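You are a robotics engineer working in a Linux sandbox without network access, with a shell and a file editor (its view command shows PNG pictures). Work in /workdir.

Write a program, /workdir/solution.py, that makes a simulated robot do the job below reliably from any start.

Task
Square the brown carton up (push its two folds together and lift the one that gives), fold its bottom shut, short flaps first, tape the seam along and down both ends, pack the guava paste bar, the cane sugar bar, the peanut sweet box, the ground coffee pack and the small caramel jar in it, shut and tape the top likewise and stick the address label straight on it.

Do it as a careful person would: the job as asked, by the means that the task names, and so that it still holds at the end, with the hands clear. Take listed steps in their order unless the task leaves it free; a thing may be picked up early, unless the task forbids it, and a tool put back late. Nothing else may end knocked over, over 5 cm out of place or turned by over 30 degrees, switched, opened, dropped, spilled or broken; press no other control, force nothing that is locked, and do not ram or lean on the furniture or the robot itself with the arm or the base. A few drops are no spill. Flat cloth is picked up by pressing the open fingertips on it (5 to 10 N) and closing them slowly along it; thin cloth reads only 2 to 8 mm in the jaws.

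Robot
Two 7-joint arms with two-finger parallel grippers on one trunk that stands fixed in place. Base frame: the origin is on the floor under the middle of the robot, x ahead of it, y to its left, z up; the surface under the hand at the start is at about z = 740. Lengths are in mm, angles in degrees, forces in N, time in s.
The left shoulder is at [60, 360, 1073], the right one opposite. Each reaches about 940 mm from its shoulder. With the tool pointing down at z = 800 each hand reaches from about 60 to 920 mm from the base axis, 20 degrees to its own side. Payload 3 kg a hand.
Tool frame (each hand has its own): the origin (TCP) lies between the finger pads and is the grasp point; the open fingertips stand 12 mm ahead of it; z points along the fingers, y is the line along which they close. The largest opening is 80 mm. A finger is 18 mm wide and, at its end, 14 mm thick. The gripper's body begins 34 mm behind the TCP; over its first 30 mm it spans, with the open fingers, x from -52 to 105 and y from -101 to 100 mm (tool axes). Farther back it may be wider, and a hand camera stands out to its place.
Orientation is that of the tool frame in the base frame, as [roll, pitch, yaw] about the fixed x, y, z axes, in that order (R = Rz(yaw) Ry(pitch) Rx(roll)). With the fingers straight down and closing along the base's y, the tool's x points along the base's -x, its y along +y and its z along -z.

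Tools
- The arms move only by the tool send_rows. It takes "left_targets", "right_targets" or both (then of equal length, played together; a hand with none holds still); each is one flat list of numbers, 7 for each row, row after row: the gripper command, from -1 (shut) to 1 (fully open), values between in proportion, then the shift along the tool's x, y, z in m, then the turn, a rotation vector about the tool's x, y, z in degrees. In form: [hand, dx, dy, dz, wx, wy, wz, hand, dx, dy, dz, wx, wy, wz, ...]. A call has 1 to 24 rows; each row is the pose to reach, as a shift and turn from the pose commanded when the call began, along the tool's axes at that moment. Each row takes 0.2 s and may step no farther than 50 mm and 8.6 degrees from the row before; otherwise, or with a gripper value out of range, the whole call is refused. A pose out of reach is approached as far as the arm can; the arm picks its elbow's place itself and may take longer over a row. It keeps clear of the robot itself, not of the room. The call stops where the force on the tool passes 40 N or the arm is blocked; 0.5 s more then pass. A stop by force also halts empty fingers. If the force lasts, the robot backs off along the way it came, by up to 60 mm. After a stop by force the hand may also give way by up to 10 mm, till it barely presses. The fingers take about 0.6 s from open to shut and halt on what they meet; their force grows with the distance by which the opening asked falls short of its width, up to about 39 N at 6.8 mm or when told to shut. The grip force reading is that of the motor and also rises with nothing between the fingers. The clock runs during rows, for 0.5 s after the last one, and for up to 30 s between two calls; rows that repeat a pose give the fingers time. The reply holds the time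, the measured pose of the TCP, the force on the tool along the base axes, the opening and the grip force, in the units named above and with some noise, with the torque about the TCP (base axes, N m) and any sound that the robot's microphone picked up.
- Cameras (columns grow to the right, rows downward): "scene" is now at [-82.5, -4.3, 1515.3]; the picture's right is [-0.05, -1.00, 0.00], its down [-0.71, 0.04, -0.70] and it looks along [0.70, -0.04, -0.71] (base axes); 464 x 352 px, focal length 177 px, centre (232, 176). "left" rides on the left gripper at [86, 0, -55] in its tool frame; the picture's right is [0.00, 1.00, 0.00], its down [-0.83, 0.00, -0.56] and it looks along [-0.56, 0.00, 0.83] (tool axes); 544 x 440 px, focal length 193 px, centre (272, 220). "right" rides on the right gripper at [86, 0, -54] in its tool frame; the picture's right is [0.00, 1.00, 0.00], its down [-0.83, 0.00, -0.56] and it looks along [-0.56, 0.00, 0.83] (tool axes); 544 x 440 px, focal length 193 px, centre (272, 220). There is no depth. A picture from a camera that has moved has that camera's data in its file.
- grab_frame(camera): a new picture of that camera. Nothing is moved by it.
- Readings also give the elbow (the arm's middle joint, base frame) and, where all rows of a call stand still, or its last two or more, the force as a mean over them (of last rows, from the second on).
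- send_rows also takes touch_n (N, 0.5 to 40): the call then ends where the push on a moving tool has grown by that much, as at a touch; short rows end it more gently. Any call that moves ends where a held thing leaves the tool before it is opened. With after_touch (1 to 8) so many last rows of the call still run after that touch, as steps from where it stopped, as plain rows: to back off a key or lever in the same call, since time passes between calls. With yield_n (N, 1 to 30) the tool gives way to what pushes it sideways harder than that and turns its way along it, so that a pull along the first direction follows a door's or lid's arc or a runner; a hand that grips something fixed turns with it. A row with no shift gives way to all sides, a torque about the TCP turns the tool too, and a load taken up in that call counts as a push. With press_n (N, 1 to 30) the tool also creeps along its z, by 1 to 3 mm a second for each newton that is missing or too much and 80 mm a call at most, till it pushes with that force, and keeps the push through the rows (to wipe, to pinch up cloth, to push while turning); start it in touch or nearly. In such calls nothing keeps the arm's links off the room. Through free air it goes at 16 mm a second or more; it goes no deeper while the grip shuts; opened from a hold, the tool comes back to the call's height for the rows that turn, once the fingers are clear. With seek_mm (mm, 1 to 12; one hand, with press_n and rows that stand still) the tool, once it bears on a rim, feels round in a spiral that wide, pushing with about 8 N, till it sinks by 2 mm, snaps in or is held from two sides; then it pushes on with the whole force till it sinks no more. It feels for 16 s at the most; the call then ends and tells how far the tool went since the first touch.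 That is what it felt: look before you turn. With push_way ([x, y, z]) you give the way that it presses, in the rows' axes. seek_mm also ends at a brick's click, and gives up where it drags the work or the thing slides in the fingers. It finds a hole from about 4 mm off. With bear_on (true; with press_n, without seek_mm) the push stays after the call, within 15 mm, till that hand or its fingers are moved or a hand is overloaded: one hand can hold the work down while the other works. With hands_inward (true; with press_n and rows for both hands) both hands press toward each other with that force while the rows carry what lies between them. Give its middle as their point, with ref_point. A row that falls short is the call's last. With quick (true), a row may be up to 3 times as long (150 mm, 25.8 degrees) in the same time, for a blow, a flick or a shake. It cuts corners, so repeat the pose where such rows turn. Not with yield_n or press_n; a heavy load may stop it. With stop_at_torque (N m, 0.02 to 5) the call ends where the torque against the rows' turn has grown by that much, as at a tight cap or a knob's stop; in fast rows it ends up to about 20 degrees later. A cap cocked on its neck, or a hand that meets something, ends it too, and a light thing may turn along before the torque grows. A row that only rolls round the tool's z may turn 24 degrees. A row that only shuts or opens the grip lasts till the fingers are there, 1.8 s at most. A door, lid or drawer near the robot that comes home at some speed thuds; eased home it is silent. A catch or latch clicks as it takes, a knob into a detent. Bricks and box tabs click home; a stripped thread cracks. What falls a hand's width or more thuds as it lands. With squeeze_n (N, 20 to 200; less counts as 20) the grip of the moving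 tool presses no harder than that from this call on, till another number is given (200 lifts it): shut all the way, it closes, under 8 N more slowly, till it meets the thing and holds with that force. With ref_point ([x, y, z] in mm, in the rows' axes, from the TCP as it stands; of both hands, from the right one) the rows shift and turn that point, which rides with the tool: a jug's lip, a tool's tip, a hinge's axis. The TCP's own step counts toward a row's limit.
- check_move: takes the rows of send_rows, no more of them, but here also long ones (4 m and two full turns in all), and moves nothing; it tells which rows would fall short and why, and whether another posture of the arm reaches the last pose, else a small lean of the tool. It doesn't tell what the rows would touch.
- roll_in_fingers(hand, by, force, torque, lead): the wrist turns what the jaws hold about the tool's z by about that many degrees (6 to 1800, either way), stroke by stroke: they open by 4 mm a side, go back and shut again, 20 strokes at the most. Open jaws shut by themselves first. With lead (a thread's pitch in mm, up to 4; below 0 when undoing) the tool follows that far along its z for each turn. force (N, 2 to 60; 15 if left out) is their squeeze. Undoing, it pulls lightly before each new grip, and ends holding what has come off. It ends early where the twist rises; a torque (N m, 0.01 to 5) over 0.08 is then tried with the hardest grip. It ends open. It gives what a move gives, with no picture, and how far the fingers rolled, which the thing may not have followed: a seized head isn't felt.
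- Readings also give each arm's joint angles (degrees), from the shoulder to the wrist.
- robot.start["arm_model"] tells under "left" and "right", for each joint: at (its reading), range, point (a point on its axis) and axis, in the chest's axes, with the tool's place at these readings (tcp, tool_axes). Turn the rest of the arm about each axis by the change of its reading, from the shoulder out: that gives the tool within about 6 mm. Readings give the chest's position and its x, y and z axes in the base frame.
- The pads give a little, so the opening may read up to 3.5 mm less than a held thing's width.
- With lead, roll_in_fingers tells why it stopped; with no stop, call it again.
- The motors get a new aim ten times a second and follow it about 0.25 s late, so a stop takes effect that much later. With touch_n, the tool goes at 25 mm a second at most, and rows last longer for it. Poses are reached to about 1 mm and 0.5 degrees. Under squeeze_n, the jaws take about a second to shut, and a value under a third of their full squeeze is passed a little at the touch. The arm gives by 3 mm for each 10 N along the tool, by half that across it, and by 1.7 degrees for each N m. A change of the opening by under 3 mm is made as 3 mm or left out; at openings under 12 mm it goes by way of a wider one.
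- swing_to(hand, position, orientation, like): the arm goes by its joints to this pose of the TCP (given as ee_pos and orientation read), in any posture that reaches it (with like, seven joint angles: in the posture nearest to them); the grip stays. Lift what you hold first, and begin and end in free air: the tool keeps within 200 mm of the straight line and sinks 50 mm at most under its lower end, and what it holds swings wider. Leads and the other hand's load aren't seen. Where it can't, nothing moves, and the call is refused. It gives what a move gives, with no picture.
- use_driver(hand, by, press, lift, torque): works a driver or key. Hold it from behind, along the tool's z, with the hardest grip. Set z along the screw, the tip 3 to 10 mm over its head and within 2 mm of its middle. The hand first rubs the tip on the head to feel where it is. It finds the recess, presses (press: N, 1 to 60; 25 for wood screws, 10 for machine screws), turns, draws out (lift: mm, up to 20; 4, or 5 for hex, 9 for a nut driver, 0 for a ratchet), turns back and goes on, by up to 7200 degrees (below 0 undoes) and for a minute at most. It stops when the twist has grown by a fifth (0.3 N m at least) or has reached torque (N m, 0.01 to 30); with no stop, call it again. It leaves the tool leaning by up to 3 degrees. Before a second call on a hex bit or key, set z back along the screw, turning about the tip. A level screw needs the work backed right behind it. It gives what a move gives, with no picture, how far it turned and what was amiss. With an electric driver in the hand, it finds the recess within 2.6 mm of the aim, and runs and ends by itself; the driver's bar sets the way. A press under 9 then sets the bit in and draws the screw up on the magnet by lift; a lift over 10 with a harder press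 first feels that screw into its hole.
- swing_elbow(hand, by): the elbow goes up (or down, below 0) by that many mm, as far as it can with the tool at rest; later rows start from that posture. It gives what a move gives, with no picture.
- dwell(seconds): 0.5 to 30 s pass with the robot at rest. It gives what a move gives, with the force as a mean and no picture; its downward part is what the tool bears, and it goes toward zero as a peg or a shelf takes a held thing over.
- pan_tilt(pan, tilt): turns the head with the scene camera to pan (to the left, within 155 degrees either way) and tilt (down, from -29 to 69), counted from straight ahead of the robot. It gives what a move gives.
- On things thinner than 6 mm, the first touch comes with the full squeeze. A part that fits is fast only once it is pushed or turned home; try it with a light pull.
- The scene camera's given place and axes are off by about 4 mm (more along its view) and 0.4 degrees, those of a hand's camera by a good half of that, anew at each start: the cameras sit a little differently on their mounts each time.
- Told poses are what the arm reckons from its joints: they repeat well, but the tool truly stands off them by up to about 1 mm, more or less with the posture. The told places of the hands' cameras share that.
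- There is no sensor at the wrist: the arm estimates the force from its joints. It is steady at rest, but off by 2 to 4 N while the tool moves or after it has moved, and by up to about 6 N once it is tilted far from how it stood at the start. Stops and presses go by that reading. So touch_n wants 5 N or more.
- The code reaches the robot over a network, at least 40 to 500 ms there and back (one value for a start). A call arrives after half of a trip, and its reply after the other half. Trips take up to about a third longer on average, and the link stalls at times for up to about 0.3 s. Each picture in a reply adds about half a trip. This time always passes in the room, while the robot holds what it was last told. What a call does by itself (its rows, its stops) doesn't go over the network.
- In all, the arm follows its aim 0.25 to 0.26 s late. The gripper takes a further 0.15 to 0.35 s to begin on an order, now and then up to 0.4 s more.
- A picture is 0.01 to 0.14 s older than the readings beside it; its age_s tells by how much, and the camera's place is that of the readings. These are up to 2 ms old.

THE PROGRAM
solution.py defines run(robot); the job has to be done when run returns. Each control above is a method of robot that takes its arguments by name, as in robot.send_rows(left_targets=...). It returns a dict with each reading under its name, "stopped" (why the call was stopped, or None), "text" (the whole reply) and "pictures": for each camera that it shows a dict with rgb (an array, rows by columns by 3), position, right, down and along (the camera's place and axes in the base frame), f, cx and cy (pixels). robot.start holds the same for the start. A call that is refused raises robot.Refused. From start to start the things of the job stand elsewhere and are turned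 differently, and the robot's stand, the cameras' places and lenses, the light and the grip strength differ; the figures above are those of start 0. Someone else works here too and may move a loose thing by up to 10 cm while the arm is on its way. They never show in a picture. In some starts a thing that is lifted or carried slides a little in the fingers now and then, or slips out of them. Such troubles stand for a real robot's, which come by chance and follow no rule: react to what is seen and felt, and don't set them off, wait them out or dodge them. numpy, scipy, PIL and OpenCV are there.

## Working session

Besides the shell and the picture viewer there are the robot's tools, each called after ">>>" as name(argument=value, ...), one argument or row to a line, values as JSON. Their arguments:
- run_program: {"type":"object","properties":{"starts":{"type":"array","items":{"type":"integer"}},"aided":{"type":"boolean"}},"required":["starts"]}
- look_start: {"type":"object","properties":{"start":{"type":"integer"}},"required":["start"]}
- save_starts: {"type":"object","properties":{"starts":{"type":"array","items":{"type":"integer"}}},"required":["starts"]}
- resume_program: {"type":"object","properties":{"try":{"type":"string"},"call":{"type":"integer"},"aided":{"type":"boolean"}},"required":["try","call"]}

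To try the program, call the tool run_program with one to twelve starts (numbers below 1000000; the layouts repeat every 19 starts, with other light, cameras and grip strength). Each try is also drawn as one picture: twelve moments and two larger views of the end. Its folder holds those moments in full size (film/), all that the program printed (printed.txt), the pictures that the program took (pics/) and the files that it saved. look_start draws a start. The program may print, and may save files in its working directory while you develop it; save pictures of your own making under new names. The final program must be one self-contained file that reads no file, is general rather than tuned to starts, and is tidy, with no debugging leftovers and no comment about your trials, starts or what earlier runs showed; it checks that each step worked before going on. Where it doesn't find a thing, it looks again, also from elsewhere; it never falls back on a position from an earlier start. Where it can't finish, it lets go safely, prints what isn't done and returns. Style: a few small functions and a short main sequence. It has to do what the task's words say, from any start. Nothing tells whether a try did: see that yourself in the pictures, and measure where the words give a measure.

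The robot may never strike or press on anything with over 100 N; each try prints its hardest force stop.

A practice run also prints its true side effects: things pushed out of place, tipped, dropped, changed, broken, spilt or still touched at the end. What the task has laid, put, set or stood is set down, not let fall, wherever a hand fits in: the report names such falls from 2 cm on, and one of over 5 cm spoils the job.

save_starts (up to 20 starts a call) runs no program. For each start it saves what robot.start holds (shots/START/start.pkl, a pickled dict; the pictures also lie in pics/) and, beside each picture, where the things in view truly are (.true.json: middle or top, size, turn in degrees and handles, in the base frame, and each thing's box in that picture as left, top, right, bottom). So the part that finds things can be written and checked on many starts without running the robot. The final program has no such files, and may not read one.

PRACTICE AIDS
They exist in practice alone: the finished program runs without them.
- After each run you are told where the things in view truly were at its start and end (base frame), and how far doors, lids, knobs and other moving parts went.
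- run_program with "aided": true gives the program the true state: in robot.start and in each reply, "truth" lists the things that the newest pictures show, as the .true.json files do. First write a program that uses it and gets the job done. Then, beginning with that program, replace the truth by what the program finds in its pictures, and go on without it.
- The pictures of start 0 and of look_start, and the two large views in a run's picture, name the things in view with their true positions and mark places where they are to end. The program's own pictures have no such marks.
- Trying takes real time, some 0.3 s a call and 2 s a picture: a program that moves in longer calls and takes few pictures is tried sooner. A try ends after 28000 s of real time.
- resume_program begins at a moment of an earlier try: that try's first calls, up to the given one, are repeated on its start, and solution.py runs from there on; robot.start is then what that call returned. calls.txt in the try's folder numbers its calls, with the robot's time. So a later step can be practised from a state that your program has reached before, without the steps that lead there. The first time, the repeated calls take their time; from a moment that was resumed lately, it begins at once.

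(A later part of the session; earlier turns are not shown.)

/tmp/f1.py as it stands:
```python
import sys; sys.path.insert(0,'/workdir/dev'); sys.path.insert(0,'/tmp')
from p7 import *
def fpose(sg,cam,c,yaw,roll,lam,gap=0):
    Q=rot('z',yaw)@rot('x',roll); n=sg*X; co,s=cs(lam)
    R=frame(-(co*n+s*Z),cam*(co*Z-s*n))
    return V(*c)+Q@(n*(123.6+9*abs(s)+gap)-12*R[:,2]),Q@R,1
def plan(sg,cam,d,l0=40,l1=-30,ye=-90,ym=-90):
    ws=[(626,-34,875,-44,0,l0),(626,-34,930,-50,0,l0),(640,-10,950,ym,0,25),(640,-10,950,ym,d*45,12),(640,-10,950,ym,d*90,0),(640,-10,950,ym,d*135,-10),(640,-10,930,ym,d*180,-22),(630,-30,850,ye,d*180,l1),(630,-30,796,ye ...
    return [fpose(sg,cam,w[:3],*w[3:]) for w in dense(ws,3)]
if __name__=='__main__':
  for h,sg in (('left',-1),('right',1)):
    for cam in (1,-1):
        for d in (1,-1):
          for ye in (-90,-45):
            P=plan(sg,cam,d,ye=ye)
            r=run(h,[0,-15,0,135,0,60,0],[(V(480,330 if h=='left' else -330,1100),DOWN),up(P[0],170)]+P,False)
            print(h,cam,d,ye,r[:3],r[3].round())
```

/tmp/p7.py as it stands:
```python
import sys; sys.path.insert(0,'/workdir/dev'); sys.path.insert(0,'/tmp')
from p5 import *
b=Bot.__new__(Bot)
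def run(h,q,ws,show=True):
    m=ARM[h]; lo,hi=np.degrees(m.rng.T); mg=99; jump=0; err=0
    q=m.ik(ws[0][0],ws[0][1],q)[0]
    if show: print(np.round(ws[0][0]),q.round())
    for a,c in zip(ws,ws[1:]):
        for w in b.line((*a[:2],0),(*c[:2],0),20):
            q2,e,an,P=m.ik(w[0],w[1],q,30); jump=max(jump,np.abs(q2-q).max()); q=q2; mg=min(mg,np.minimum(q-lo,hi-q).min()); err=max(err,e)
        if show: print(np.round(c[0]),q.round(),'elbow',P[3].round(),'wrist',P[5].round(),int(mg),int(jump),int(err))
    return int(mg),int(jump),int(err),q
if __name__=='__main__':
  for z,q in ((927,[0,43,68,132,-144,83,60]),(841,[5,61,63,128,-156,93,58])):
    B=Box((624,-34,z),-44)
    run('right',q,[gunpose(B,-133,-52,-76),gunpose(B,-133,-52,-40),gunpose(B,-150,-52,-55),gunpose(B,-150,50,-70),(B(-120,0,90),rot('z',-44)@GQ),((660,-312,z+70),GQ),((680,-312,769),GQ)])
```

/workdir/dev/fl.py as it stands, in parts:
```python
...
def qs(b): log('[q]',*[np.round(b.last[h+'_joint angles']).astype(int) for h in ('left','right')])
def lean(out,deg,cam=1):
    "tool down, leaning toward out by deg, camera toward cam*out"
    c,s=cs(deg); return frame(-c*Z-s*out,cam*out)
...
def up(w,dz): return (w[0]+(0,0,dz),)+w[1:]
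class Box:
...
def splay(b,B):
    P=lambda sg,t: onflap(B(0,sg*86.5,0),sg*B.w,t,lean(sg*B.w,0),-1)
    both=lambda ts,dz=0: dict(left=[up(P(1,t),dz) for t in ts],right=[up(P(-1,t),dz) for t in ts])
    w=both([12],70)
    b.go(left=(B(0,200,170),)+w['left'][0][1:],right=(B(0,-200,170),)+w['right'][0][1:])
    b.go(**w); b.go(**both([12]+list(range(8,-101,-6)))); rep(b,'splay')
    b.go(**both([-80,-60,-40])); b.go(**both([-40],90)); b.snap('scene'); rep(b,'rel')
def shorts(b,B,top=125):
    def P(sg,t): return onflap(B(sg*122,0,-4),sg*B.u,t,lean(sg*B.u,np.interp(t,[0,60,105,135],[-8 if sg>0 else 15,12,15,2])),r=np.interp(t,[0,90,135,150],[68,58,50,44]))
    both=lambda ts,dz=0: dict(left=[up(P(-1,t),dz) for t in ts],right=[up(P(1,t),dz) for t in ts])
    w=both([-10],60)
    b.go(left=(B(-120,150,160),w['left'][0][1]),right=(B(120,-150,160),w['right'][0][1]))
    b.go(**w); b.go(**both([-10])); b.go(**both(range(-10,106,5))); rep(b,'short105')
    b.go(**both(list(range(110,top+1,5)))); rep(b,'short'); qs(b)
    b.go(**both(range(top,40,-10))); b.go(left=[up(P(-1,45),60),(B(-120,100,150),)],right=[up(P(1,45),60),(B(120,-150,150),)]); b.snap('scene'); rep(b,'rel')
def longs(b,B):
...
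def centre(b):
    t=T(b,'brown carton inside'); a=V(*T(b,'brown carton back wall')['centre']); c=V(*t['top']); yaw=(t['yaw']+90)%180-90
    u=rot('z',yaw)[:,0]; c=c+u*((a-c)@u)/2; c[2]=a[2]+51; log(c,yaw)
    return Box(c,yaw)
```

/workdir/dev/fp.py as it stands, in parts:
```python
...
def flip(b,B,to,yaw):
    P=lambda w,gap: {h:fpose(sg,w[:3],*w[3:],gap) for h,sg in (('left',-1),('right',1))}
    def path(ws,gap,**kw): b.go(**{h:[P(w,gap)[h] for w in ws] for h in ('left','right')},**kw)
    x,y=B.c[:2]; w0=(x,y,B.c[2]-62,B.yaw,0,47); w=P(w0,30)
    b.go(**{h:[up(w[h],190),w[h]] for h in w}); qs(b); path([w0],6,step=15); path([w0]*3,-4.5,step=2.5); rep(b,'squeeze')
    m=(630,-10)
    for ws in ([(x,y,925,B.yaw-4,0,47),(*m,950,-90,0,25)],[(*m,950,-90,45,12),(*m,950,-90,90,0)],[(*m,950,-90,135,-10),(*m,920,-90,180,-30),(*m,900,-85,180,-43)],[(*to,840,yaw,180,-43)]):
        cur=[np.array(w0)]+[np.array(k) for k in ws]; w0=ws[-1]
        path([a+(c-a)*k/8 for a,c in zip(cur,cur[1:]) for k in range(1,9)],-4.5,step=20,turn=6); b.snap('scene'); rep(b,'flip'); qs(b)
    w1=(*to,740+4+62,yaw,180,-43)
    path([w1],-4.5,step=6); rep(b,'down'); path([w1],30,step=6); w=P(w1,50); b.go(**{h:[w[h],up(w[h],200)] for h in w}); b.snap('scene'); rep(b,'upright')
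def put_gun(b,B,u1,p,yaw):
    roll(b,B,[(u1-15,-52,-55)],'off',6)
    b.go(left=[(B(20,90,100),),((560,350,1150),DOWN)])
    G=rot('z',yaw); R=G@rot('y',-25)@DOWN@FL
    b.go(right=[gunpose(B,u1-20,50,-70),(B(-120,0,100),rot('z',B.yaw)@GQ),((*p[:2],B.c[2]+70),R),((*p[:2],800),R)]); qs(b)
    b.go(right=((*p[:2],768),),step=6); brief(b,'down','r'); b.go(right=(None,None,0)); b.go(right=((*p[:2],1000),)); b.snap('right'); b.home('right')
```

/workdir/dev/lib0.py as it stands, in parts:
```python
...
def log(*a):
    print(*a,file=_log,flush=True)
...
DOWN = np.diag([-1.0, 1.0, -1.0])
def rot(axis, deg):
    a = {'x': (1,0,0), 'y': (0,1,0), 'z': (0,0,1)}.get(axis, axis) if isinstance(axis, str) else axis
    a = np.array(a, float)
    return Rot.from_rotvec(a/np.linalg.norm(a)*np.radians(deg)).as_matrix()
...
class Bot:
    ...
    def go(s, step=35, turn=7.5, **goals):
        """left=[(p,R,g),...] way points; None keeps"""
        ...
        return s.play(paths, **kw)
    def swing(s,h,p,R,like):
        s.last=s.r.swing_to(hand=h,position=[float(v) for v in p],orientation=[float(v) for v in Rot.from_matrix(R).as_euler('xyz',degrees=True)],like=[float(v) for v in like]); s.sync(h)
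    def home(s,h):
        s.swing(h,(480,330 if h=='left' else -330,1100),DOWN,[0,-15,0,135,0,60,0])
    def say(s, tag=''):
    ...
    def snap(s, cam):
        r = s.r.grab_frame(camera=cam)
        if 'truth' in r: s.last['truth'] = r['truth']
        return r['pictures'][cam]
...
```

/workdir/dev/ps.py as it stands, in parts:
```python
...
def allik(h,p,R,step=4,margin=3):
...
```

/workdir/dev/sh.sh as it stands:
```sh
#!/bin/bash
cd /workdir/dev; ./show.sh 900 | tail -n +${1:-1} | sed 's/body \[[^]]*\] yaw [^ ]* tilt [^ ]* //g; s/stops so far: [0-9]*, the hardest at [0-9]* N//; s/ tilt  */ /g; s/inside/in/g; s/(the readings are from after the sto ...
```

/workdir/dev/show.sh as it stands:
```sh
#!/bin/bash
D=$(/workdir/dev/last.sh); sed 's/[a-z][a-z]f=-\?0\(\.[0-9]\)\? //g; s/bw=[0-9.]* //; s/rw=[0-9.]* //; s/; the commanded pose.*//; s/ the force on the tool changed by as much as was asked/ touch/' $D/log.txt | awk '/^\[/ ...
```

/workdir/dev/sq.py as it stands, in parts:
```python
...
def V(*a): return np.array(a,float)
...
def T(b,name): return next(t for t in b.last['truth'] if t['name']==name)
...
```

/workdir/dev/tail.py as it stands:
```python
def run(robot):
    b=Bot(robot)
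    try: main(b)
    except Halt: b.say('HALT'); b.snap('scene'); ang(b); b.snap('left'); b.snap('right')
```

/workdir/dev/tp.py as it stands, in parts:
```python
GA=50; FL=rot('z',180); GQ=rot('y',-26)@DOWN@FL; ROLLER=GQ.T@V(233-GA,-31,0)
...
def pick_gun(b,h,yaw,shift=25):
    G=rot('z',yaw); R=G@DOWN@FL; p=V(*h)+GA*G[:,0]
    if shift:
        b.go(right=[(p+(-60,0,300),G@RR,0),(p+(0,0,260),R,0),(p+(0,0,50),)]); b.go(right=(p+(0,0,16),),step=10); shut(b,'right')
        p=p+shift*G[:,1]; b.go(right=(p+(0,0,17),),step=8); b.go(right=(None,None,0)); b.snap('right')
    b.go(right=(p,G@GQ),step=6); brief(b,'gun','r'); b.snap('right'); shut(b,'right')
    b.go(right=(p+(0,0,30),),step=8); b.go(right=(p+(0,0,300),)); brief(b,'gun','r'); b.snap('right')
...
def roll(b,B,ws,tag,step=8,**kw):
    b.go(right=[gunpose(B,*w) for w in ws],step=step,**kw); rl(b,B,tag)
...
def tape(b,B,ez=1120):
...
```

```bash
cd /workdir/dev; ./sh.sh 22 230; ls ../runs/067_start36/pics
```

```text
[rel] 110.0 l:F[-1 -1 -1] [ 722 38 1086] r:F[1 0 1] [ 544 -127 1084] | bbf=-47.8 fbf=-48.3 lw=84.5 in [629.0, -38.0, 921.0] yaw 133.0 
[623.5 -32.1 927. ] -47.0
[short105] 123.2 l:F[ 2 -2 4] [577 18 928] r:F[-3 0 5] [670 -81 928] | bbf=-47.7 fbf=-48.1 lbf=102.2 lw=87.7 rbf=102.7 in [625.0, -35.0, 921.0] yaw 136.0 
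[short] 124.7 l:F[ 1 -4 3] [571 24 911] r:F[-2 5 2] [674 -86 913] | bbf=-47.7 lbf=120.7 lw=87.5 rbf=126.6 in [626.0, -36.0, 921.0] yaw 136.0 
[q] [-96 -33 127 116 41 44 -40] [ 13 33 11 96 1 54 -111]
[rel] 130.3 l:F[ 0 -1 -1] [ 615 124 1077] r:F[1 2 0] [ 595 -221 1077] | bbf=-47.6 fbf=-48.1 lbf=62.8 lw=87.3 rbf=65.8 in [625.0, -36.0, 921.0] yaw 136.0 
[621.9 -33. 927. ] -44.0
[hold] 138.4 l:F[-1 -2 3] [650 -5 935] r:F[0 1 3] [ 490 -170 948] | bbf=-47.6 fbf=-48 ftf=1.8 lbf=91.2 lw=87.7 rbf=91.7 in [630.0, -39.0, 921.0] yaw 135.0 
!! ['right hand OOR: row 12 (row 12: the arm would meet the other arm; short by 5.0 mm and 1.0 degrees)'] {'right': array([ 543.3, -115.1, 1000.9])}
[HALT] t=141.5 stop=None
 l [650.2, -3.3, 935.3] [-180.0, 0.1, 46.1] F [0.5, 0.7, 2.9] T [0.31, -0.26, 0.24] w 80.0 0.1 q [-116, -41, 138, 90, 30, 60, -119] err [0.5 0.9 1.3]
 r [543.3, -115.1, 1000.9] [-180.0, 22.3, -134.1] F [-1.5, -0.5, 0.7] T [-0.25, -0.17, -0.11] w 50.2 0.1 q [6, -3, 21, 140, 21, 23, -37] err [0. 0. 0.]
 ['right hand OOR: row 12 (row 12: the arm would meet the other arm; short by 5.0 mm and 1.0 degrees)'] | bbf=-13.9 fbf=-48 lbf=91.8 lw=87.7 rbf=92.4 in [630.0, -38.0, 922.0] yaw 136.0 
000_left.json
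000_left.png
000_right.json
000_right.png
000_scene.json
000_scene.png
034_scene.json
034_scene.png
042_scene.json
042_scene.png
046_scene.json
046_scene.png
048_scene.json
048_scene.png
051_scene.json
051_scene.png
055_scene.json
055_scene.png
063_scene.json
063_scene.png
074_scene.json
074_scene.png
080_scene.json
080_scene.png
081_left.json
081_left.png
082_right.json
082_right.png
```

View /workdir/runs/067_start36/film.png

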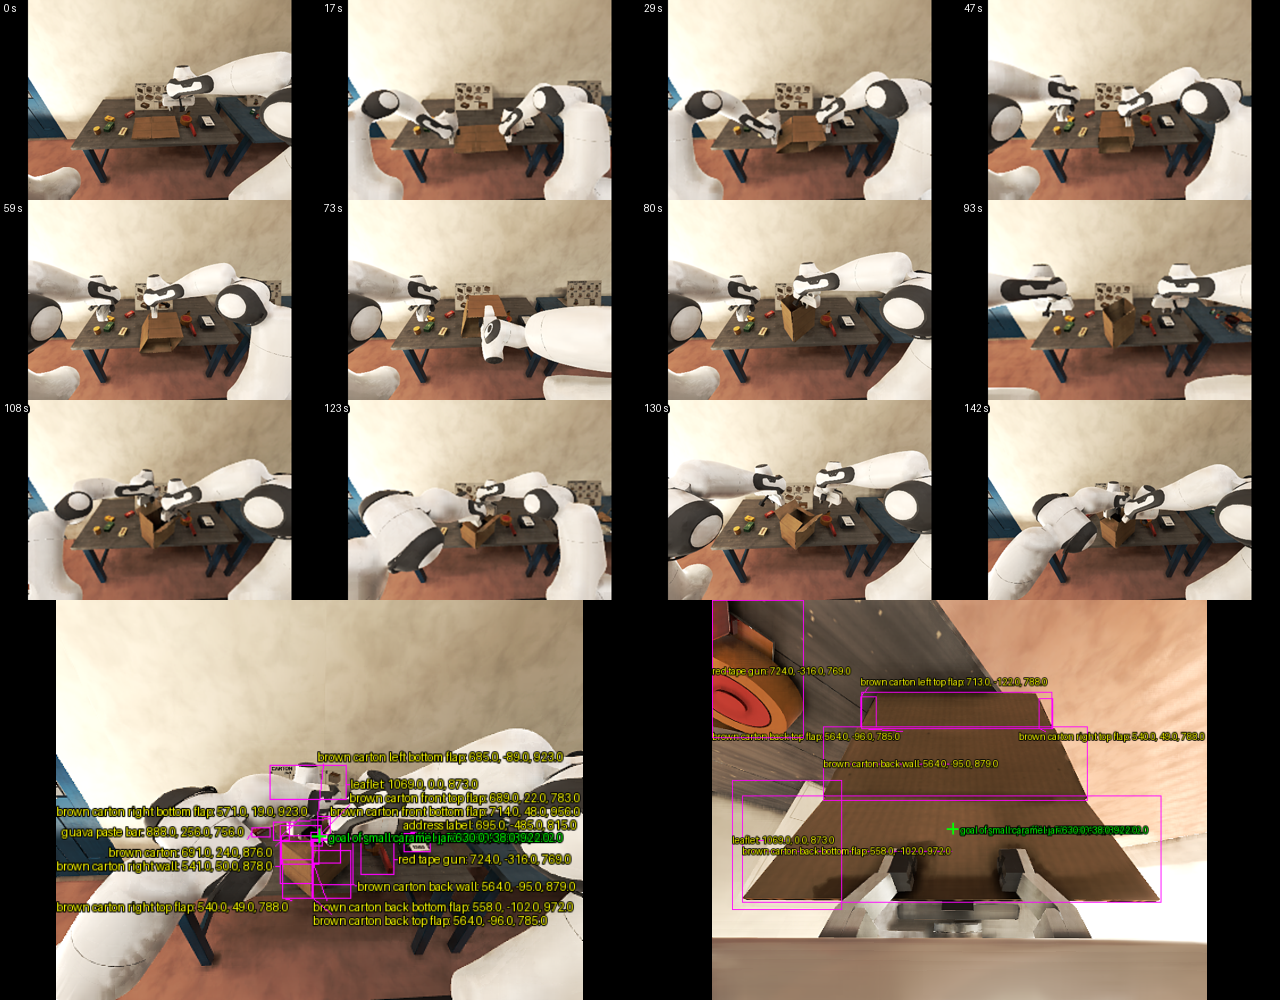

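```bash
cd /workdir/dev; grep -h '^\[q\]' ../runs/053_start17/log.txt; grep -n '^\[q\]' ../runs/067_start36/log.txt; cat ../runs/067_start36/calls.txt | cut -c1-110 | sed -n 30,64p; cat > /tmp/f3.py <<'E'
from f1 import *
B=Box((626,-34,927),-45)
def show(h,p,R,n=8):
    Q=allik(h,p,R,6); lo,hi=np.degrees(ARM[h].rng.T)
    for q in Q:
        if q[1]>-20 and abs(q[2])<100: print(h,q.round(),int(np.minimum(q-lo,hi-q).min()),ARM[h].fk(np.radians(q))[2][3].round())
show('left',B(0,200,170),lean(B.w,0))
show('right',B(0,-200,170),lean(-B.w,0))
E
python3 /tmp/f3.py
```

```text
[q] [-11  28  46 117 -29  39   6] [  15   34    9   94    1   55 -112]
[q] [-10  49  55  88 -43  66 -80] [   4   19   31  121  115    2 -130]
[q] [-19  68  66  74 -15  77 -98] [   4   19   31  121  115    2 -130]
50:[q] [-96 -33 127 116  41  44 -40] [  13   33   11   96    1   54 -111]
30 72.5 s grab_frame
31 78.2 s send_rows
32 80.3 s send_rows
33 80.5 s grab_frame
34 83.2 s send_rows
35 83.4 s grab_frame
36 84.8 s send_rows
37 86.1 s send_rows
38 86.3 s grab_frame
39 89.0 s swing_to
40 93.0 s swing_to
41 93.2 s grab_frame
42 98.0 s send_rows
43 101.5 s send_rows
44 106.6 s send_rows
45 107.9 s send_rows
46 110.0 s send_rows
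47 110.2 s grab_frame
48 113.9 s send_rows
49 116.4 s send_rows
50 117.7 s send_rows
51 123.2 s send_rows
52 124.7 s send_rows
53 127.4 s send_rows
54 130.3 s send_rows
55 130.5 s grab_frame
56 133.8 s send_rows
57 136.5 s send_rows
58 138.4 s send_rows
59 141.5 s send_rows
60 141.7 s grab_frame
61 142.0 s grab_frame
62 142.3 s grab_frame
left [  50.   65.  -83.   48.   66.  101. -134.] 33 [ 311.  191. 1197.]
left [  43.   51.  -51.   50.   37.   91. -128.] 44 [ 307.  214. 1230.]
left [  33.   45.  -26.   51.   18.   87. -122.] 45 [ 310.  240. 1245.]
left [  21.   42.   -3.   52.    2.   86. -116.] 45 [ 317.  265. 1251.]
left [   8.   44.   21.   52.  -15.   87. -110.] 45 [ 327.  290. 1247.]
left [  -2.   49.   45.   50.  -33.   90. -104.] 44 [ 340.  312. 1234.]
left [-10.  61.  74.  49. -58.  98. -98.] 38 [ 356.  330. 1207.]
right [-17. -20.  37. 132.  13.  65. -32.] 42 [  31. -299. 1392.]
right [  4. -17.  18. 132.   6.  64. -26.] 42 [  44. -336. 1398.]
right [ 30. -16.  -6. 132.  -2.  64. -20.] 42 [  58. -371. 1399.]
right [ 54. -18. -28. 132.  -9.  64. -14.] 42 [  75. -406. 1396.]
```

```bash
cd /workdir/dev; python3 - <<'E'
s=open('lib0.py').read()
s=s.replace("""    def swing(s,h,p,R,like):
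""","""    def swing(s,h,p,R,like=None):
        if like is None:
            sg=1 if h=='right' else -1; w=np.array(p)-200*R[:,2]
            az=np.degrees(np.arctan2(sg*w[1]+360,w[0]-60)); psi=np.degrees(np.arctan2(-sg*R[1,0],-R[0,0]))
            like=[az,25,0,105,0,60,(az-psi+225)%360-225]
""")
s=s.replace("s.swing(h,(480,330 if h=='left' else -330,1100),DOWN,[0,-15,0,135,0,60,0])","s.swing(h,(620,330 if h=='left' else -330,1100),DOWN)")
open('lib0.py','w').write(s)
s=open('fl.py').read()
s=s.replace("""    b.go(left=(B(0,200,170),)+w['left'][0][1:],right=(B(0,-200,170),)+w['right'][0][1:])
""","""    b.swing('left',B(0,200,170),w['left'][0][1]); b.swing('right',B(0,-200,170),w['right'][0][1]); qs(b)
""")
open('fl.py','w').write(s)
E
cat > e11.py <<'E'
def main(b):
    b.home('right'); b.home('left'); qs(b); b.snap('scene')
    splay(b,centre(b)); shorts(b,centre(b)); longs(b,centre(b)); B=centre(b)
    h=V(631,-340,769); yaw=2
    b.home('right'); b.snap('right'); g=T(b,'red tape gun'); h=V(*g['handles'][0]); log(g)
    pick_gun(b,h,yaw); log(h,yaw)
    u1=tape(b,B)
    for k in (-60,-52,-46,-40,-34): roll(b,B,[(u1+5,-52,k)],'cut%d'%k,6)
    put_gun(b,B,u1,h+rot('z',yaw)@V(GA,25,0),yaw); b.home('left'); b.snap('scene')
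    flip(b,centre(b),(625,-30),-46)
E
./mk.sh lib0.py sq.py fl.py tp.py fp.py e11.py tail.py
```

```text
built
```

>>> resume_program(
  try="067_start36",
  call=38,
  aided=true,
)

```text
start 36: the program crashed; ended at 163 s after 35 calls; force stops 0; side effects: none; picture: runs/068_start36/film.png
truly, at the start (base frame, mm): brown carton middle [710.0, 75.0, 742.0], turned -90.0 degrees; guava paste bar middle [888.0, 256.0, 756.0], turned 135.0 degrees; brown carton inside top [665.0, 75.0, 828.0], turned -90.0 degrees; cane sugar bar middle [648.0, 271.0, 754.0], turned -12.0 degrees; peanut sweet box middle [821.0, 438.0, 757.0], turned -116.0 degrees; ground coffee pack middle [712.0, 410.0, 759.0], turned -14.0 degrees; small caramel jar middle [658.0, 490.0, 770.0], turned -168.0 degrees; address label middle [695.0, -485.0, 815.0], turned -90.0 degrees; brown carton back bottom flap middle [616.0, -95.0, 752.0], turned to 0.0 degrees (shut 90.0, open 0.0); brown carton back wall middle [710.0, -95.0, 752.0], turned to 178.0 degrees (shut 90.0, open 0.0); red tape gun middle [724.0, -316.0, 769.0], turned 2.0 degrees; brown carton front bottom flap middle [616.0, 75.0, 742.0], turned to 0.0 degrees (shut 90.0, open 0.0); brown carton back top flap middle [804.0, -95.0, 752.0], turned to 0.0 degrees (shut 90.0, open 0.0); brown carton left bottom flap middle [620.0, 110.0, 749.0], turned to 0.0 degrees (shut 90.0, open 0.0)
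truly, at the end (base frame, mm): brown carton middle [687.0, 25.0, 876.0], turned 136.0 degrees; guava paste bar middle [888.0, 256.0, 756.0], turned 135.0 degrees; brown carton inside top [627.0, -37.0, 921.0], turned 136.0 degrees; cane sugar bar middle [648.0, 271.0, 754.0], turned -12.0 degrees; peanut sweet box middle [821.0, 438.0, 757.0], turned -116.0 degrees; ground coffee pack middle [712.0, 410.0, 759.0], turned -14.0 degrees; small caramel jar middle [658.0, 490.0, 770.0], turned -168.0 degrees; address label middle [695.0, -485.0, 815.0], turned -90.0 degrees; brown carton front bottom flap middle [667.0, 4.0, 959.0], turned to 41.8 degrees (shut 90.0, open 0.0); brown carton right bottom flap middle [567.0, 18.0, 924.0], turned to 88.8 degrees (shut 90.0, open 0.0); brown carton left bottom flap middle [682.0, -89.0, 924.0], turned to 88.7 degrees (shut 90.0, open 0.0); brown carton back bottom flap middle [585.0, -72.0, 955.0], turned to 50.3 degrees (shut 90.0, open 0.0); brown carton right wall middle [537.0, 49.0, 876.0], turned to 87.8 degrees (shut 90.0, open 0.0); brown carton left wall middle [712.0, -120.0, 876.0], turned to 87.8 degrees (shut 90.0, open 0.0); brown carton back wall middle [562.0, -96.0, 876.0], turned to 92.2 degrees (shut 90.0, open 0.0); brown carton right top flap middle [537.0, 49.0, 787.0], turned to -0.0 degrees (shut 90.0, open 0.0)
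truly, parts that move: brown carton back bottom flap turns from 90 (shut) to 0 (open) degrees: 0 at the start, -96.3 to 90 on the way, 50.3 at the end; brown carton back wall turns from 90 (shut) to 0 (open) degrees: 178 at the start, 48.2 to 178 on the way, 92.2 at the end; brown carton front bottom flap turns from 90 (shut) to 0 (open) degrees: 0 at the start, -96.6 to 89.3 on the way, 41.8 at the end; brown carton back top flap turns from 90 (shut) to 0 (open) degrees: 0 at the start, 0 to 1.3 on the way, 1.1 at the end; brown carton left bottom flap turns from 90 (shut) to 0 (open) degrees: 0 at the start, 0 to 122.2 on the way, 88.7 at the end; brown carton left wall turns from 90 (shut) to 0 (open) degrees: 2 at the start, 2 to 131.8 on the way, 87.8 at the end; brown carton left top flap turns from 90 (shut) to 0 (open) degrees: 0 at the start, 0 to 0 on the way, 0 at the end; brown carton front top flap turns from 90 (shut) to 0 (open) degrees: 0 at the start, 0 to 1.7 on the way, 1.2 at the end
Traceback (most recent call last):
  File "solution.py", line 310, in run
    try: main(b)
         ~~~~^^^
  File "solution.py", line 302, in main
    b.home('right'); b.snap('right'); g=T(b,'red tape gun'); h=V(*g['handles'][0]); log(g)
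                                        ~^^^^^^^^^^^^^^^^^^
  File "solution.py", line 116, in T
    def T(b,name): return next(t for t in b.last['truth'] if t['name']==name)
                          ~~~~^^^^^^^^^^^^^^^^^^^^^^^^^^^^^^^^^^^^^^^^^^^^^^^
StopIteration
```

```bash
cd /workdir/dev; ./sh.sh 1 200
```

```text
[q] [-18 1 21 113 -1 66 4] [ -2 1 5 113 0 66 3]
[632.6 -44.4 927. ] -47.0
[q] [ 20 52 2 34 -2 94 -116] [ 23 -16 0 132 0 64 -20]
[splay] 106.8 l:F[-2 -1 5] [745 59 935] r:F[3 1 6] [ 522 -148 934] | bbf=-96.3 btf=1.3 fbf=-96.6 lw=85.1 in [627.0, -36.0, 921.0] yaw 133.0 
[rel] 109.6 l:F[-1 -1 -1] [ 722 39 1085] r:F[-2 1 0] [ 543 -128 1085] | bbf=-48.2 fbf=-48.4 lw=85.2 in [627.0, -36.0, 921.0] yaw 133.0 
[622.5 -31.1 927. ] -47.0
[short105] 121.8 l:F[ 2 -2 3] [577 20 928] r:F[-3 1 5] [669 -81 928] | bbf=-48 fbf=-48.2 lbf=102.2 lw=87.9 rbf=103.5 in [623.0, -35.0, 921.0] yaw 136.0 
[short] 123.3 l:F[ 2 -2 4] [570 25 912] r:F[-2 2 3] [673 -86 912] | fbf=-48.2 lbf=122.2 lw=87.8 rbf=125.7 in [623.0, -36.0, 921.0] yaw 136.0 
[q] [-12 29 47 117 -31 40 6] [ 19 33 4 96 5 54 -113]
[rel] 127.9 l:F[-2 0 -1] [ 613 124 1078] r:F[1 0 1] [ 594 -221 1076] | bbf=-48 fbf=-48.2 lbf=63.7 lw=87.2 rbf=65.6 in [623.0, -36.0, 921.0] yaw 136.0 
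[619.9 -33. 927. ] -44.0
[hold] 135.3 l:F[-1 0 2] [648 -4 934] r:F[ 1 -1 2] [ 488 -170 947] | bbf=-47.9 fbf=-48.1 ftf=1.3 lbf=92.6 lw=87.8 rbf=93 in [626.0, -37.0, 921.0] yaw 136.0 
[r0] 138.6 l:F[1 0 2] [648 -4 934] r:F[-2 -2 2] [ 548 -106 1004] | bbf=-3.3 fbf=-48.1 lbf=93.2 lw=87.7 rbf=93.6 in [627.0, -37.0, 922.0] yaw 136.0 
[r24] 140.1 l:F[0 0 2] [648 -4 934] r:F[-2 -1 4] [568 -86 996] | bbf=22 fbf=-48.1 ftf=1.5 lbf=92.6 lw=87.7 rbf=92.9 in [628.0, -37.0, 921.0] yaw 136.0 
[r48] 141.7 l:F[0 0 2] [648 -4 934] r:F[0 0 6] [582 -72 977] | bbf=45.3 fbf=-48.1 ftf=1.6 lbf=92.4 lw=87.7 rbf=92.7 in [628.0, -37.0, 921.0] yaw 136.0 
[r72] 143.2 l:F[-2 0 2] [648 -4 934] r:F[ 3 -1 11] [588 -67 961] | bbf=66.7 fbf=-48.1 ftf=1.5 lbf=92.4 lw=87.7 rbf=92.7 in [628.0, -37.0, 921.0] yaw 136.0 
[r90] 144.8 l:F[-1 0 3] [648 -4 934] r:F[ 2 -3 9] [591 -63 944] | bbf=89.2 fbf=-48.1 ftf=1.7 lbf=92.4 lw=87.7 rbf=92.7 in [628.0, -36.0, 921.0] yaw 136.0 
[q] [-11 49 56 89 -43 66 -79] [ 12 17 23 122 114 4 -127]
[left off] 147.8 l:F[0 0 0] [752 104 947] r:F[ 2 -3 7] [591 -63 943] | bbf=90 fbf=-48.1 lbf=89.7 lw=87.7 rbf=89.7 in [628.0, -36.0, 921.0] yaw 136.0 
[l0] 151.2 l:F[2 1 0] [ 690 40 1004] r:F[ 1 -3 7] [590 -64 943] | bbf=90 btf=1.1 fbf=1.7 lbf=89.7 lw=87.7 rbf=89.7 in [628.0, -37.0, 921.0] yaw 136.0 
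[l54] 153.7 l:F[1 0 8] [657 5 972] r:F[ 2 -3 7] [591 -64 943] | bbf=90 fbf=53.7 lbf=89.7 lw=87.7 rbf=89.7 in [628.0, -37.0, 921.0] yaw 136.0 
[l90] 156.2 l:F[1 0 6] [650 -3 944] r:F[ 1 -3 7] [590 -64 943] | bbf=90 btf=1.1 fbf=89.3 lbf=89.7 lw=87.7 rbf=89.7 in [628.0, -37.0, 921.0] yaw 136.0 
[q] [-20 69 68 75 -17 77 -98] [ 12 17 22 122 114 4 -127]
[rel] 160.0 l:F[ 0 -1 1] [ 724 74 1078] r:F[0 2 3] [ 515 -141 1077] | bbf=50.3 fbf=41.8 ftf=1.2 lbf=88.7 lw=87.8 rbf=88.8 in [627.0, -37.0, 921.0] yaw 136.0 
[624.9 -35. 927. ] -44.0
```

```bash
cd /workdir/dev; python3 ../tab.py 2>/dev/null | head -0; cd ..; python3 tab.py | grep -A19 'red tape gun' | cut -c1-200; tail -4 runs/068_start36/calls.txt; cd dev; cat > e11.py <<'E'
def main(b):
    B=Box((624.9,-35,927),-44)
    import json
    h=V(632,-340,769); yaw=2
    pick_gun(b,h,yaw); log(h,yaw)
    u1=tape(b,B)
    for k in (-60,-52,-46,-40,-34): roll(b,B,[(u1+5,-52,k)],'cut%d'%k,6)
    put_gun(b,B,u1,h+rot('z',yaw)@V(GA,25,0),yaw); b.home('left'); b.snap('scene')
    flip(b,centre(b),(625,-30),-46)
E
./mk.sh lib0.py sq.py fl.py tp.py fp.py e11.py tail.py
```

```text
red tape gun
   0 {'centre': [724.0, -316.0, 769.0], 'size': [307.0, 125.0, 58.0], 'yaw': 2.0, 'tilt': 0, 'foot_top_z': [740.0, 798.0], 'handles': [[631.0, -337.0, 769.0]]}
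   1 {'centre': [803.0, -305.0, 769.0], 'size': [307.0, 125.0, 58.0], 'yaw': -5.0, 'tilt': 0, 'foot_top_z': [740.0, 798.0], 'handles': [[708.0, -313.0, 769.0]]}
   3 {'centre': [724.0, -366.0, 769.0], 'size': [307.0, 125.0, 58.0], 'yaw': 2.0, 'tilt': 0, 'foot_top_z': [740.0, 798.0], 'handles': [[631.0, -387.0, 769.0]]}
   4 {'centre': [724.0, -216.0, 769.0], 'size': [307.0, 125.0, 58.0], 'yaw': 2.0, 'tilt': 0, 'foot_top_z': [740.0, 798.0], 'handles': [[631.0, -237.0, 769.0]]}
   5 {'centre': [766.0, -328.0, 769.0], 'size': [307.0, 125.0, 58.0], 'yaw': -9.0, 'tilt': 0, 'foot_top_z': [740.0, 798.0], 'handles': [[671.0, -330.0, 769.0]]}
   6 {'centre': [739.0, -374.0, 769.0], 'size': [307.0, 125.0, 58.0], 'yaw': 0.0, 'tilt': 0, 'foot_top_z': [740.0, 798.0], 'handles': [[646.0, -390.0, 769.0]]}
   7 {'centre': [751.0, -200.0, 769.0], 'size': [307.0, 125.0, 58.0], 'yaw': -8.0, 'tilt': 0, 'foot_top_z': [740.0, 798.0], 'handles': [[656.0, -204.0, 769.0]]}
   8 {'centre': [803.0, -317.0, 769.0], 'size': [307.0, 125.0, 58.0], 'yaw': 2.0, 'tilt': 0, 'foot_top_z': [740.0, 798.0], 'handles': [[711.0, -337.0, 769.0]]}
   9 {'centre': [724.0, -266.0, 769.0], 'size': [307.0, 125.0, 58.0], 'yaw': 2.0, 'tilt': 0, 'foot_top_z': [740.0, 798.0], 'handles': [[631.0, -287.0, 769.0]]}
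   10 {'centre': [724.0, -366.0, 769.0], 'size': [307.0, 125.0, 58.0], 'yaw': 2.0, 'tilt': 0, 'foot_top_z': [740.0, 798.0], 'handles': [[631.0, -387.0, 769.0]]}
   11 {'centre': [743.0, -320.0, 769.0], 'size': [307.0, 125.0, 58.0], 'yaw': -1.0, 'tilt': 0, 'foot_top_z': [740.0, 798.0], 'handles': [[649.0, -337.0, 769.0]]}
   13 {'centre': [724.0, -266.0, 769.0], 'size': [307.0, 125.0, 58.0], 'yaw': 2.0, 'tilt': 0, 'foot_top_z': [740.0, 798.0], 'handles': [[631.0, -287.0, 769.0]]}
   14 {'centre': [741.0, -424.0, 769.0], 'size': [307.0, 125.0, 58.0], 'yaw': 8.0, 'tilt': 0, 'foot_top_z': [740.0, 798.0], 'handles': [[651.0, -455.0, 769.0]]}
   15 {'centre': [714.0, -205.0, 769.0], 'size': [307.0, 125.0, 58.0], 'yaw': 12.0, 'tilt': 0, 'foot_top_z': [740.0, 798.0], 'handles': [[627.0, -242.0, 769.0]]}
   17 {'centre': [724.0, -316.0, 769.0], 'size': [307.0, 125.0, 58.0], 'yaw': 2.0, 'tilt': 0, 'foot_top_z': [740.0, 798.0], 'handles': [[631.0, -337.0, 769.0]]}
small caramel jar
   0 {'centre': [665.0, 386.0, 770.0], 'size': [52.0, 52.0, 60.0], 'yaw': -84.0, 'tilt': 0, 'foot_top_z': [740.0, 800.0]}
   1 {'centre': [581.0, 513.0, 770.0], 'size': [52.0, 52.0, 60.0], 'yaw': -90.0, 'tilt': 0, 'foot_top_z': [740.0, 800.0]}
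   2 {'centre': [868.0, 136.0, 770.0], 'size': [52.0, 52.0, 60.0], 'yaw': -170.0, 'tilt': 0, 'foot_top_z': [740.0, 800.0]}
70 160.0 s send_rows
71 160.2 s grab_frame
72 162.6 s swing_to
73 162.8 s grab_frame
built
```

```bash
cd /workdir/dev; sed -i 's/V(632,-340,769)/V(631,-337,769)/' e11.py; ./mk.sh lib0.py sq.py fl.py tp.py fp.py e11.py tail.py
```

```text
built
```

>>> resume_program(
  try="068_start36",
  call=72,
  aided=true,
)

```text
start 36: the program ran to its end; ended at 300 s after 57 calls; force stops 0; side effects: none; picture: runs/069_start36/film.png
truly, at the start (base frame, mm): brown carton middle [710.0, 75.0, 742.0], turned -90.0 degrees; guava paste bar middle [888.0, 256.0, 756.0], turned 135.0 degrees; brown carton inside top [665.0, 75.0, 828.0], turned -90.0 degrees; cane sugar bar middle [648.0, 271.0, 754.0], turned -12.0 degrees; peanut sweet box middle [821.0, 438.0, 757.0], turned -116.0 degrees; ground coffee pack middle [712.0, 410.0, 759.0], turned -14.0 degrees; small caramel jar middle [658.0, 490.0, 770.0], turned -168.0 degrees; address label middle [695.0, -485.0, 815.0], turned -90.0 degrees; brown carton back bottom flap middle [616.0, -95.0, 752.0], turned to 0.0 degrees (shut 90.0, open 0.0); brown carton back wall middle [710.0, -95.0, 752.0], turned to 178.0 degrees (shut 90.0, open 0.0); red tape gun middle [724.0, -316.0, 769.0], turned 2.0 degrees; brown carton front bottom flap middle [616.0, 75.0, 742.0], turned to 0.0 degrees (shut 90.0, open 0.0); brown carton back top flap middle [804.0, -95.0, 752.0], turned to 0.0 degrees (shut 90.0, open 0.0); brown carton left bottom flap middle [620.0, 110.0, 749.0], turned to 0.0 degrees (shut 90.0, open 0.0)
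truly, at the end (base frame, mm): brown carton middle [688.0, 24.0, 876.0], turned 137.0 degrees; guava paste bar middle [888.0, 256.0, 756.0], turned 135.0 degrees; brown carton inside top [628.0, -39.0, 921.0], turned 137.0 degrees; cane sugar bar middle [648.0, 271.0, 754.0], turned -12.0 degrees; peanut sweet box middle [821.0, 438.0, 757.0], turned -116.0 degrees; ground coffee pack middle [712.0, 410.0, 759.0], turned -14.0 degrees; small caramel jar middle [658.0, 490.0, 770.0], turned -168.0 degrees; address label middle [695.0, -485.0, 815.0], turned -90.0 degrees; brown carton left bottom flap middle [684.0, -89.0, 923.0], turned to 90.0 degrees (shut 90.0, open 0.0); brown carton right bottom flap middle [567.0, 16.0, 923.0], turned to 90.0 degrees (shut 90.0, open 0.0); brown carton right wall middle [537.0, 47.0, 876.0], turned to 87.7 degrees (shut 90.0, open 0.0); brown carton left wall middle [714.0, -120.0, 876.0], turned to 87.7 degrees (shut 90.0, open 0.0); brown carton back bottom flap middle [594.0, -66.0, 927.0], turned to 90.1 degrees (shut 90.0, open 0.0); brown carton front bottom flap middle [658.0, -7.0, 927.0], turned to 90.3 degrees (shut 90.0, open 0.0); brown carton back wall middle [564.0, -98.0, 876.0], turned to 92.3 degrees (shut 90.0, open 0.0); brown carton right top flap middle [537.0, 47.0, 787.0], turned to -0.0 degrees (shut 90.0, open 0.0)
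truly, parts that move: brown carton back bottom flap turns from 90 (shut) to 0 (open) degrees: 0 at the start, -96.3 to 90.3 on the way, 90.1 at the end; brown carton back wall turns from 90 (shut) to 0 (open) degrees: 178 at the start, 92.1 to 178 on the way, 92.3 at the end; brown carton front bottom flap turns from 90 (shut) to 0 (open) degrees: 0 at the start, -96.6 to 90.3 on the way, 90.3 at the end; brown carton back top flap turns from 90 (shut) to 0 (open) degrees: 0 at the start, 0 to 1.3 on the way, 1.1 at the end; brown carton left bottom flap turns from 90 (shut) to 0 (open) degrees: 0 at the start, 0 to 122.2 on the way, 90 at the end; brown carton right bottom flap turns from 90 (shut) to 0 (open) degrees: 0.1 at the start, 0.1 to 125.7 on the way, 90 at the end; brown carton right wall turns from 90 (shut) to 0 (open) degrees: 73.2 at the start, 73.2 to 87.9 on the way, 87.7 at the end; brown carton left wall turns from 90 (shut) to 0 (open) degrees: 73.2 at the start, 73.2 to 87.9 on the way, 87.7 at the end
```

```bash
cd /workdir/dev; ./sh.sh 1 200
```

```text
[gun] t=180.1 r:[ 681. -309.9 769.3] F[0.9 2.4 0.4] w39.9
[gun] t=186.3 r:[ 680.9 -311.1 1068.7] F[ 3.1 0.6 -3.4] w21.9
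[ 631. -337. 769.] 2
[q] [ -9 62 63 44 -21 101 -101] [-11 50 8 66 80 69 -48]
[q] [ -9 62 63 44 -21 101 -101] [-37 64 58 69 36 50 -38]
[h1] 202.8 l:F[ 0 -1 9] [575 13 950] r:F[-1 1 -3] [ 877 -279 1050] | bbf=80.3 fbf=79.3 lbf=89.5 rbf=89.5 in [627.0, -38.0, 921.0] yaw 136.0 
[hold] 205.5 l:F[-3 1 24] [575 13 942] r:F[-1 1 -3] [ 877 -279 1050] | bbf=90.3 fbf=90.3 lbf=90 rbf=90 in [627.0, -38.0, 921.0] yaw 136.0 
[q] [-15 27 50 117 -30 38 9] [-37 64 57 69 36 50 -38]
[near] 207.8 roller [152.6 -1. -50.2] F [ 0.1 0.6 -1.5] T [ 0.1 -0.7 -0.3] L [-2.3 -1.7 23.4] 21.9 [] | bbf=90.3 fbf=90.3 lbf=90 rbf=90 in [627.0, -38.0, 921.0] yaw 136.0 
[q] [-15 27 50 117 -30 38 9] [-38 71 56 73 38 45 -48]
!! ["stopped in row 8 (right hand): touch
[touch] 210.1 roller [138.3 0.3 -51. ] F [ 0.4 1.8 -2.1] T [-0.1 -0.7 -0.1] L [-3.6 -1.8 24.9] 21.9 ['heard: rip'] | bbf=90.3 fbf=90.3 lbf=90 rbf=90 in [627.0, -38.0, 921.0] yaw 136.0 
[up] 212.2 roller [133.1 -0.5 4.2] F [4.5 0.5 0.5] T [ 0.2 -0.3 -0.1] L [-3.6 -1.5 25. ] 21.9 ['heard: rip'] | bbf=90.3 fbf=90.3 lbf=90 rbf=90 in [627.0, -38.0, 921.0] yaw 136.0 
[hop] 216.2 roller [129.5 -0.8 19.3] F [-0.2 0.2 -0.9] T [-0.1 -0.4 -0.2] L [-3.2 -1.3 24.8] 21.9 [] | bbf=90.3 fbf=90.3 lbf=90 rbf=90 in [627.0, -38.0, 921.0] yaw 136.0 
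[elbow] [306.2, -568.1, 1124.0] [-55. 80. 88. 100. -48. 24. -8.] None []
[hop] 220.4 roller [123.2 0.3 18.1] F [ 1.7 1.4 -1.3] T [-0.1 -0.2 -0.1] L [-2.1 -1.3 23.3] 21.9 [] | bbf=90.3 fbf=90.3 lbf=90 rbf=90 in [627.0, -38.0, 921.0] yaw 136.0 
[elbow] [301.9, -574.0, 1119.9] [-56. 82. 92. 106. -79. 25. 8.] None []
[hop] 223.6 roller [119.5 0.6 14.9] F [ 0. 0.8 -1.9] T [ 0.1 -0.1 -0.1] L [-2.4 -0.8 24. ] 21.9 [] | bbf=90.3 fbf=90.3 lbf=90 rbf=90 in [627.0, -38.0, 921.0] yaw 136.0 
[land] 225.3 roller [119.3 1. 13.9] F [1.8 1.9 5.8] T [ 0. -0.1 0. ] L [-2.2 -1. 24.2] 21.9 [] | bbf=90.3 fbf=90.3 lbf=90 rbf=90 in [627.0, -38.0, 921.0] yaw 136.0 
[top] 228.2 roller [25.2 0.3 14.2] F [-0.4 -0.2 7.2] T [-0.1 -0.3 -0.2] L [-2.2 -1.2 24. ] 21.9 ['heard: rip, rip'] | bbf=90.3 fbf=90.3 lbf=90 rbf=90 in [627.0, -38.0, 921.0] yaw 136.0 
[q] [-14 27 50 117 -30 38 9] [ -56 68 92 118 -111 24 42]
[hold] 238.7 roller [24.9 0.6 14.1] F [-0.8 1.1 3.8] T [ 0.1 -0.2 -0.1] L [-5.7 -0.8 20.1] 21.9 [] | bbf=90.3 fbf=90.3 lbf=90 lw=87.7 rbf=90 in [627.0, -38.0, 921.0] yaw 136.0 
[top] 242.6 roller [-114.2 0.2 14.2] F [0.7 0.6 4.7] T [ 0.2 -0.2 -0.1] L [-5.5 -0.9 20.6] 21.9 ['heard: rip, rip'] | bbf=90.3 fbf=90.3 lbf=90 lw=87.7 rbf=90 in [627.0, -38.0, 921.0] yaw 136.0 
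[q] [-13 67 65 68 -27 78 -95] [ -50 65 97 126 -123 35 63]
[hop] 247.7 roller [-138.5 0.2 -1.9] F [ 1.1 1. -1.1] T [0.2 0.1 0. ] L [-1.7 -1.8 20.2] 22.0 ['heard: rip'] | bbf=90.2 fbf=90.3 lbf=90 lw=87.7 rbf=90 in [628.0, -39.0, 921.0] yaw 136.0 
[q] [-13 67 65 68 -27 78 -95] [ -5 37 76 131 -137 78 58]
!! ["stopped in row 5 (right hand): touch
[touch] 249.4 roller [-133.7 -0.5 -4. ] F [ 0.1 1.9 -2. ] T [0.1 0.2 0. ] L [-2.1 -1. 20. ] 22.0 [] | bbf=90.2 fbf=90.3 lbf=90 lw=87.7 rbf=90 in [628.0, -39.0, 921.0] yaw 136.0 
[down] 252.9 roller [-130.2 1.4 -54.3] F [-5.1 -0.3 -0.1] T [0.3 0.8 0.1] L [ 2.3 -2.2 19.7] 22.2 ['heard: rip'] | bbf=90.2 fbf=90.3 lbf=90 lw=87.7 rbf=90 in [628.0, -40.0, 921.0] yaw 137.0 
[q] [-13 67 65 68 -27 78 -95] [ 1 41 67 132 -143 81 62]
[cut-60] 254.8 roller [-129.2 1.9 -52.5] F [-4.5 0.9 -3.9] T [ 0.3 0.3 -0.2] L [ 1.1 -2. 20.4] 22.2 [] | bbf=90.2 fbf=90.3 lbf=90 lw=87.7 rbf=90 in [628.0, -40.0, 921.0] yaw 137.0 
[cut-52] 256.6 roller [-128.2 0.9 -51.1] F [-1.3 0.1 -1.3] T [ 0.2 0.4 -0.1] L [ 1.9 -1.7 19.2] 22.2 [] | bbf=90.2 fbf=90.3 lbf=90 lw=87.7 rbf=90 in [628.0, -40.0, 921.0] yaw 137.0 
[cut-46] 258.1 roller [-127.7 1.8 -50.7] F [-0.6 0.9 -3.5] T [ 0.1 0.3 -0.1] L [ 1.4 -1.4 20. ] 22.2 [] | bbf=90.2 fbf=90.3 lbf=90 lw=87.7 rbf=90 in [628.0, -40.0, 921.0] yaw 137.0 
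[cut-40] 259.6 roller [-129.2 1.1 -51.4] F [-1.7 0.6 -2.3] T [ 0.1 0.4 -0.1] L [ 1.2 -1.6 20.3] 22.2 ['heard: snap'] | bbf=90.2 fbf=90.3 lbf=90 lw=87.7 rbf=90 in [628.0, -40.0, 921.0] yaw 137.0 
[cut-34] 261.1 roller [-131.3 0.7 -50.2] F [-5.9 2.6 0.7] T [-0.1 0.5 -0.2] L [ 2.4 -1.8 19.5] 22.2 [] | bbf=90.2 fbf=90.3 lbf=90 lw=87.7 rbf=90 in [628.0, -40.0, 921.0] yaw 137.0 
[off] 264.8 roller [-147. 1.3 -51.2] F [-0.1 1.6 -2.4] T [0.4 0.1 0. ] L [ 1.7 -1.9 20. ] 22.2 [] | bbf=90.1 fbf=90.3 ftf=1 lbf=90 lw=87.7 rbf=90 in [629.0, -40.0, 921.0] yaw 137.0 
[q] [-116 21 125 119 -18 74 16] [ -61 70 66 117 -107 45 -118]
[down] t=280.8 r:[ 682.2 -310. 769.4] F[1. 1.2 0.6] w21.9
[625.6 -36.8 927. ] -43.0
!! ['right hand OOR: row 17 (row 17: the arm is stretched; short by 8.0 mm and 2.0 degrees)'] {'left': array([ 515.5, 105. , 1067.5]), 'right': array([ 730.4, -175.8, 1068.9])}
[HALT] t=298.5 stop=None
 l [515.5, 105.0, 1067.5] [-173.3, -40.1, -60.8] F [-1.3, -0.8, -0.4] T [0.19, -0.16, 0.09] w 80.0 0.2 q [3, -16, 28, 145, 65, 20, 98] err [0. 0. 0.]
 r [730.4, -175.8, 1068.9] [177.4, -37.3, 144.5] F [1.9, 1.8, 2.1] T [-0.41, -0.05, 0.02] w 80.0 0.0 q [4, 61, 10, 25, 22, 118, 53] err [0. 0. 0.]
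 ['right hand OOR: row 17 (row 17: the arm is stretched; short by 8.0 mm and 2.0 degrees)'] | bbf=90.1 fbf=90.3 lbf=90 lw=87.7 rbf=90 in [628.0, -39.0, 921.0] yaw 137.0 
```

```bash
cd /workdir/dev; tail -9 ../runs/069_start36/calls.txt; python3 - <<'E'
s=open('fp.py').read()
s=s.replace("b.go(**{h:[up(w[h],190),w[h]] for h in w}); qs(b);","""w=P(w0,15); a=P((x,y,B.c[2]+50,B.yaw,0,70),15)
    for h in a: b.swing(h,*a[h][:2])
    qs(b); b.go(**{h:[P((x,y,B.c[2]-10,B.yaw,0,52),15)[h],w[h]] for h in w}); qs(b);""")
s=s.replace("path([w1],30,step=6); w=P(w1,50); b.go(**{h:[w[h],up(w[h],200)] for h in w})","path([w1],20,step=6); w=P(w1,30); a=P((*to,980,yaw,180,-55),30); b.go(**{h:[w[h],up(w[h],60),a[h]] for h in w})")
open('fp.py','w').write(s)
E
cat > e11.py <<'E'
def main(b):
    flip(b,Box((625.6,-36.8,927),-43),(625,-30),-46)
E
./mk.sh lib0.py sq.py fl.py tp.py fp.py e11.py tail.py
```

```text
121 285.0 s send_rows
122 285.2 s grab_frame
123 289.5 s swing_to
124 293.9 s swing_to
125 294.1 s grab_frame
126 298.5 s send_rows
127 298.7 s grab_frame
128 299.0 s grab_frame
129 299.3 s grab_frame
built
```

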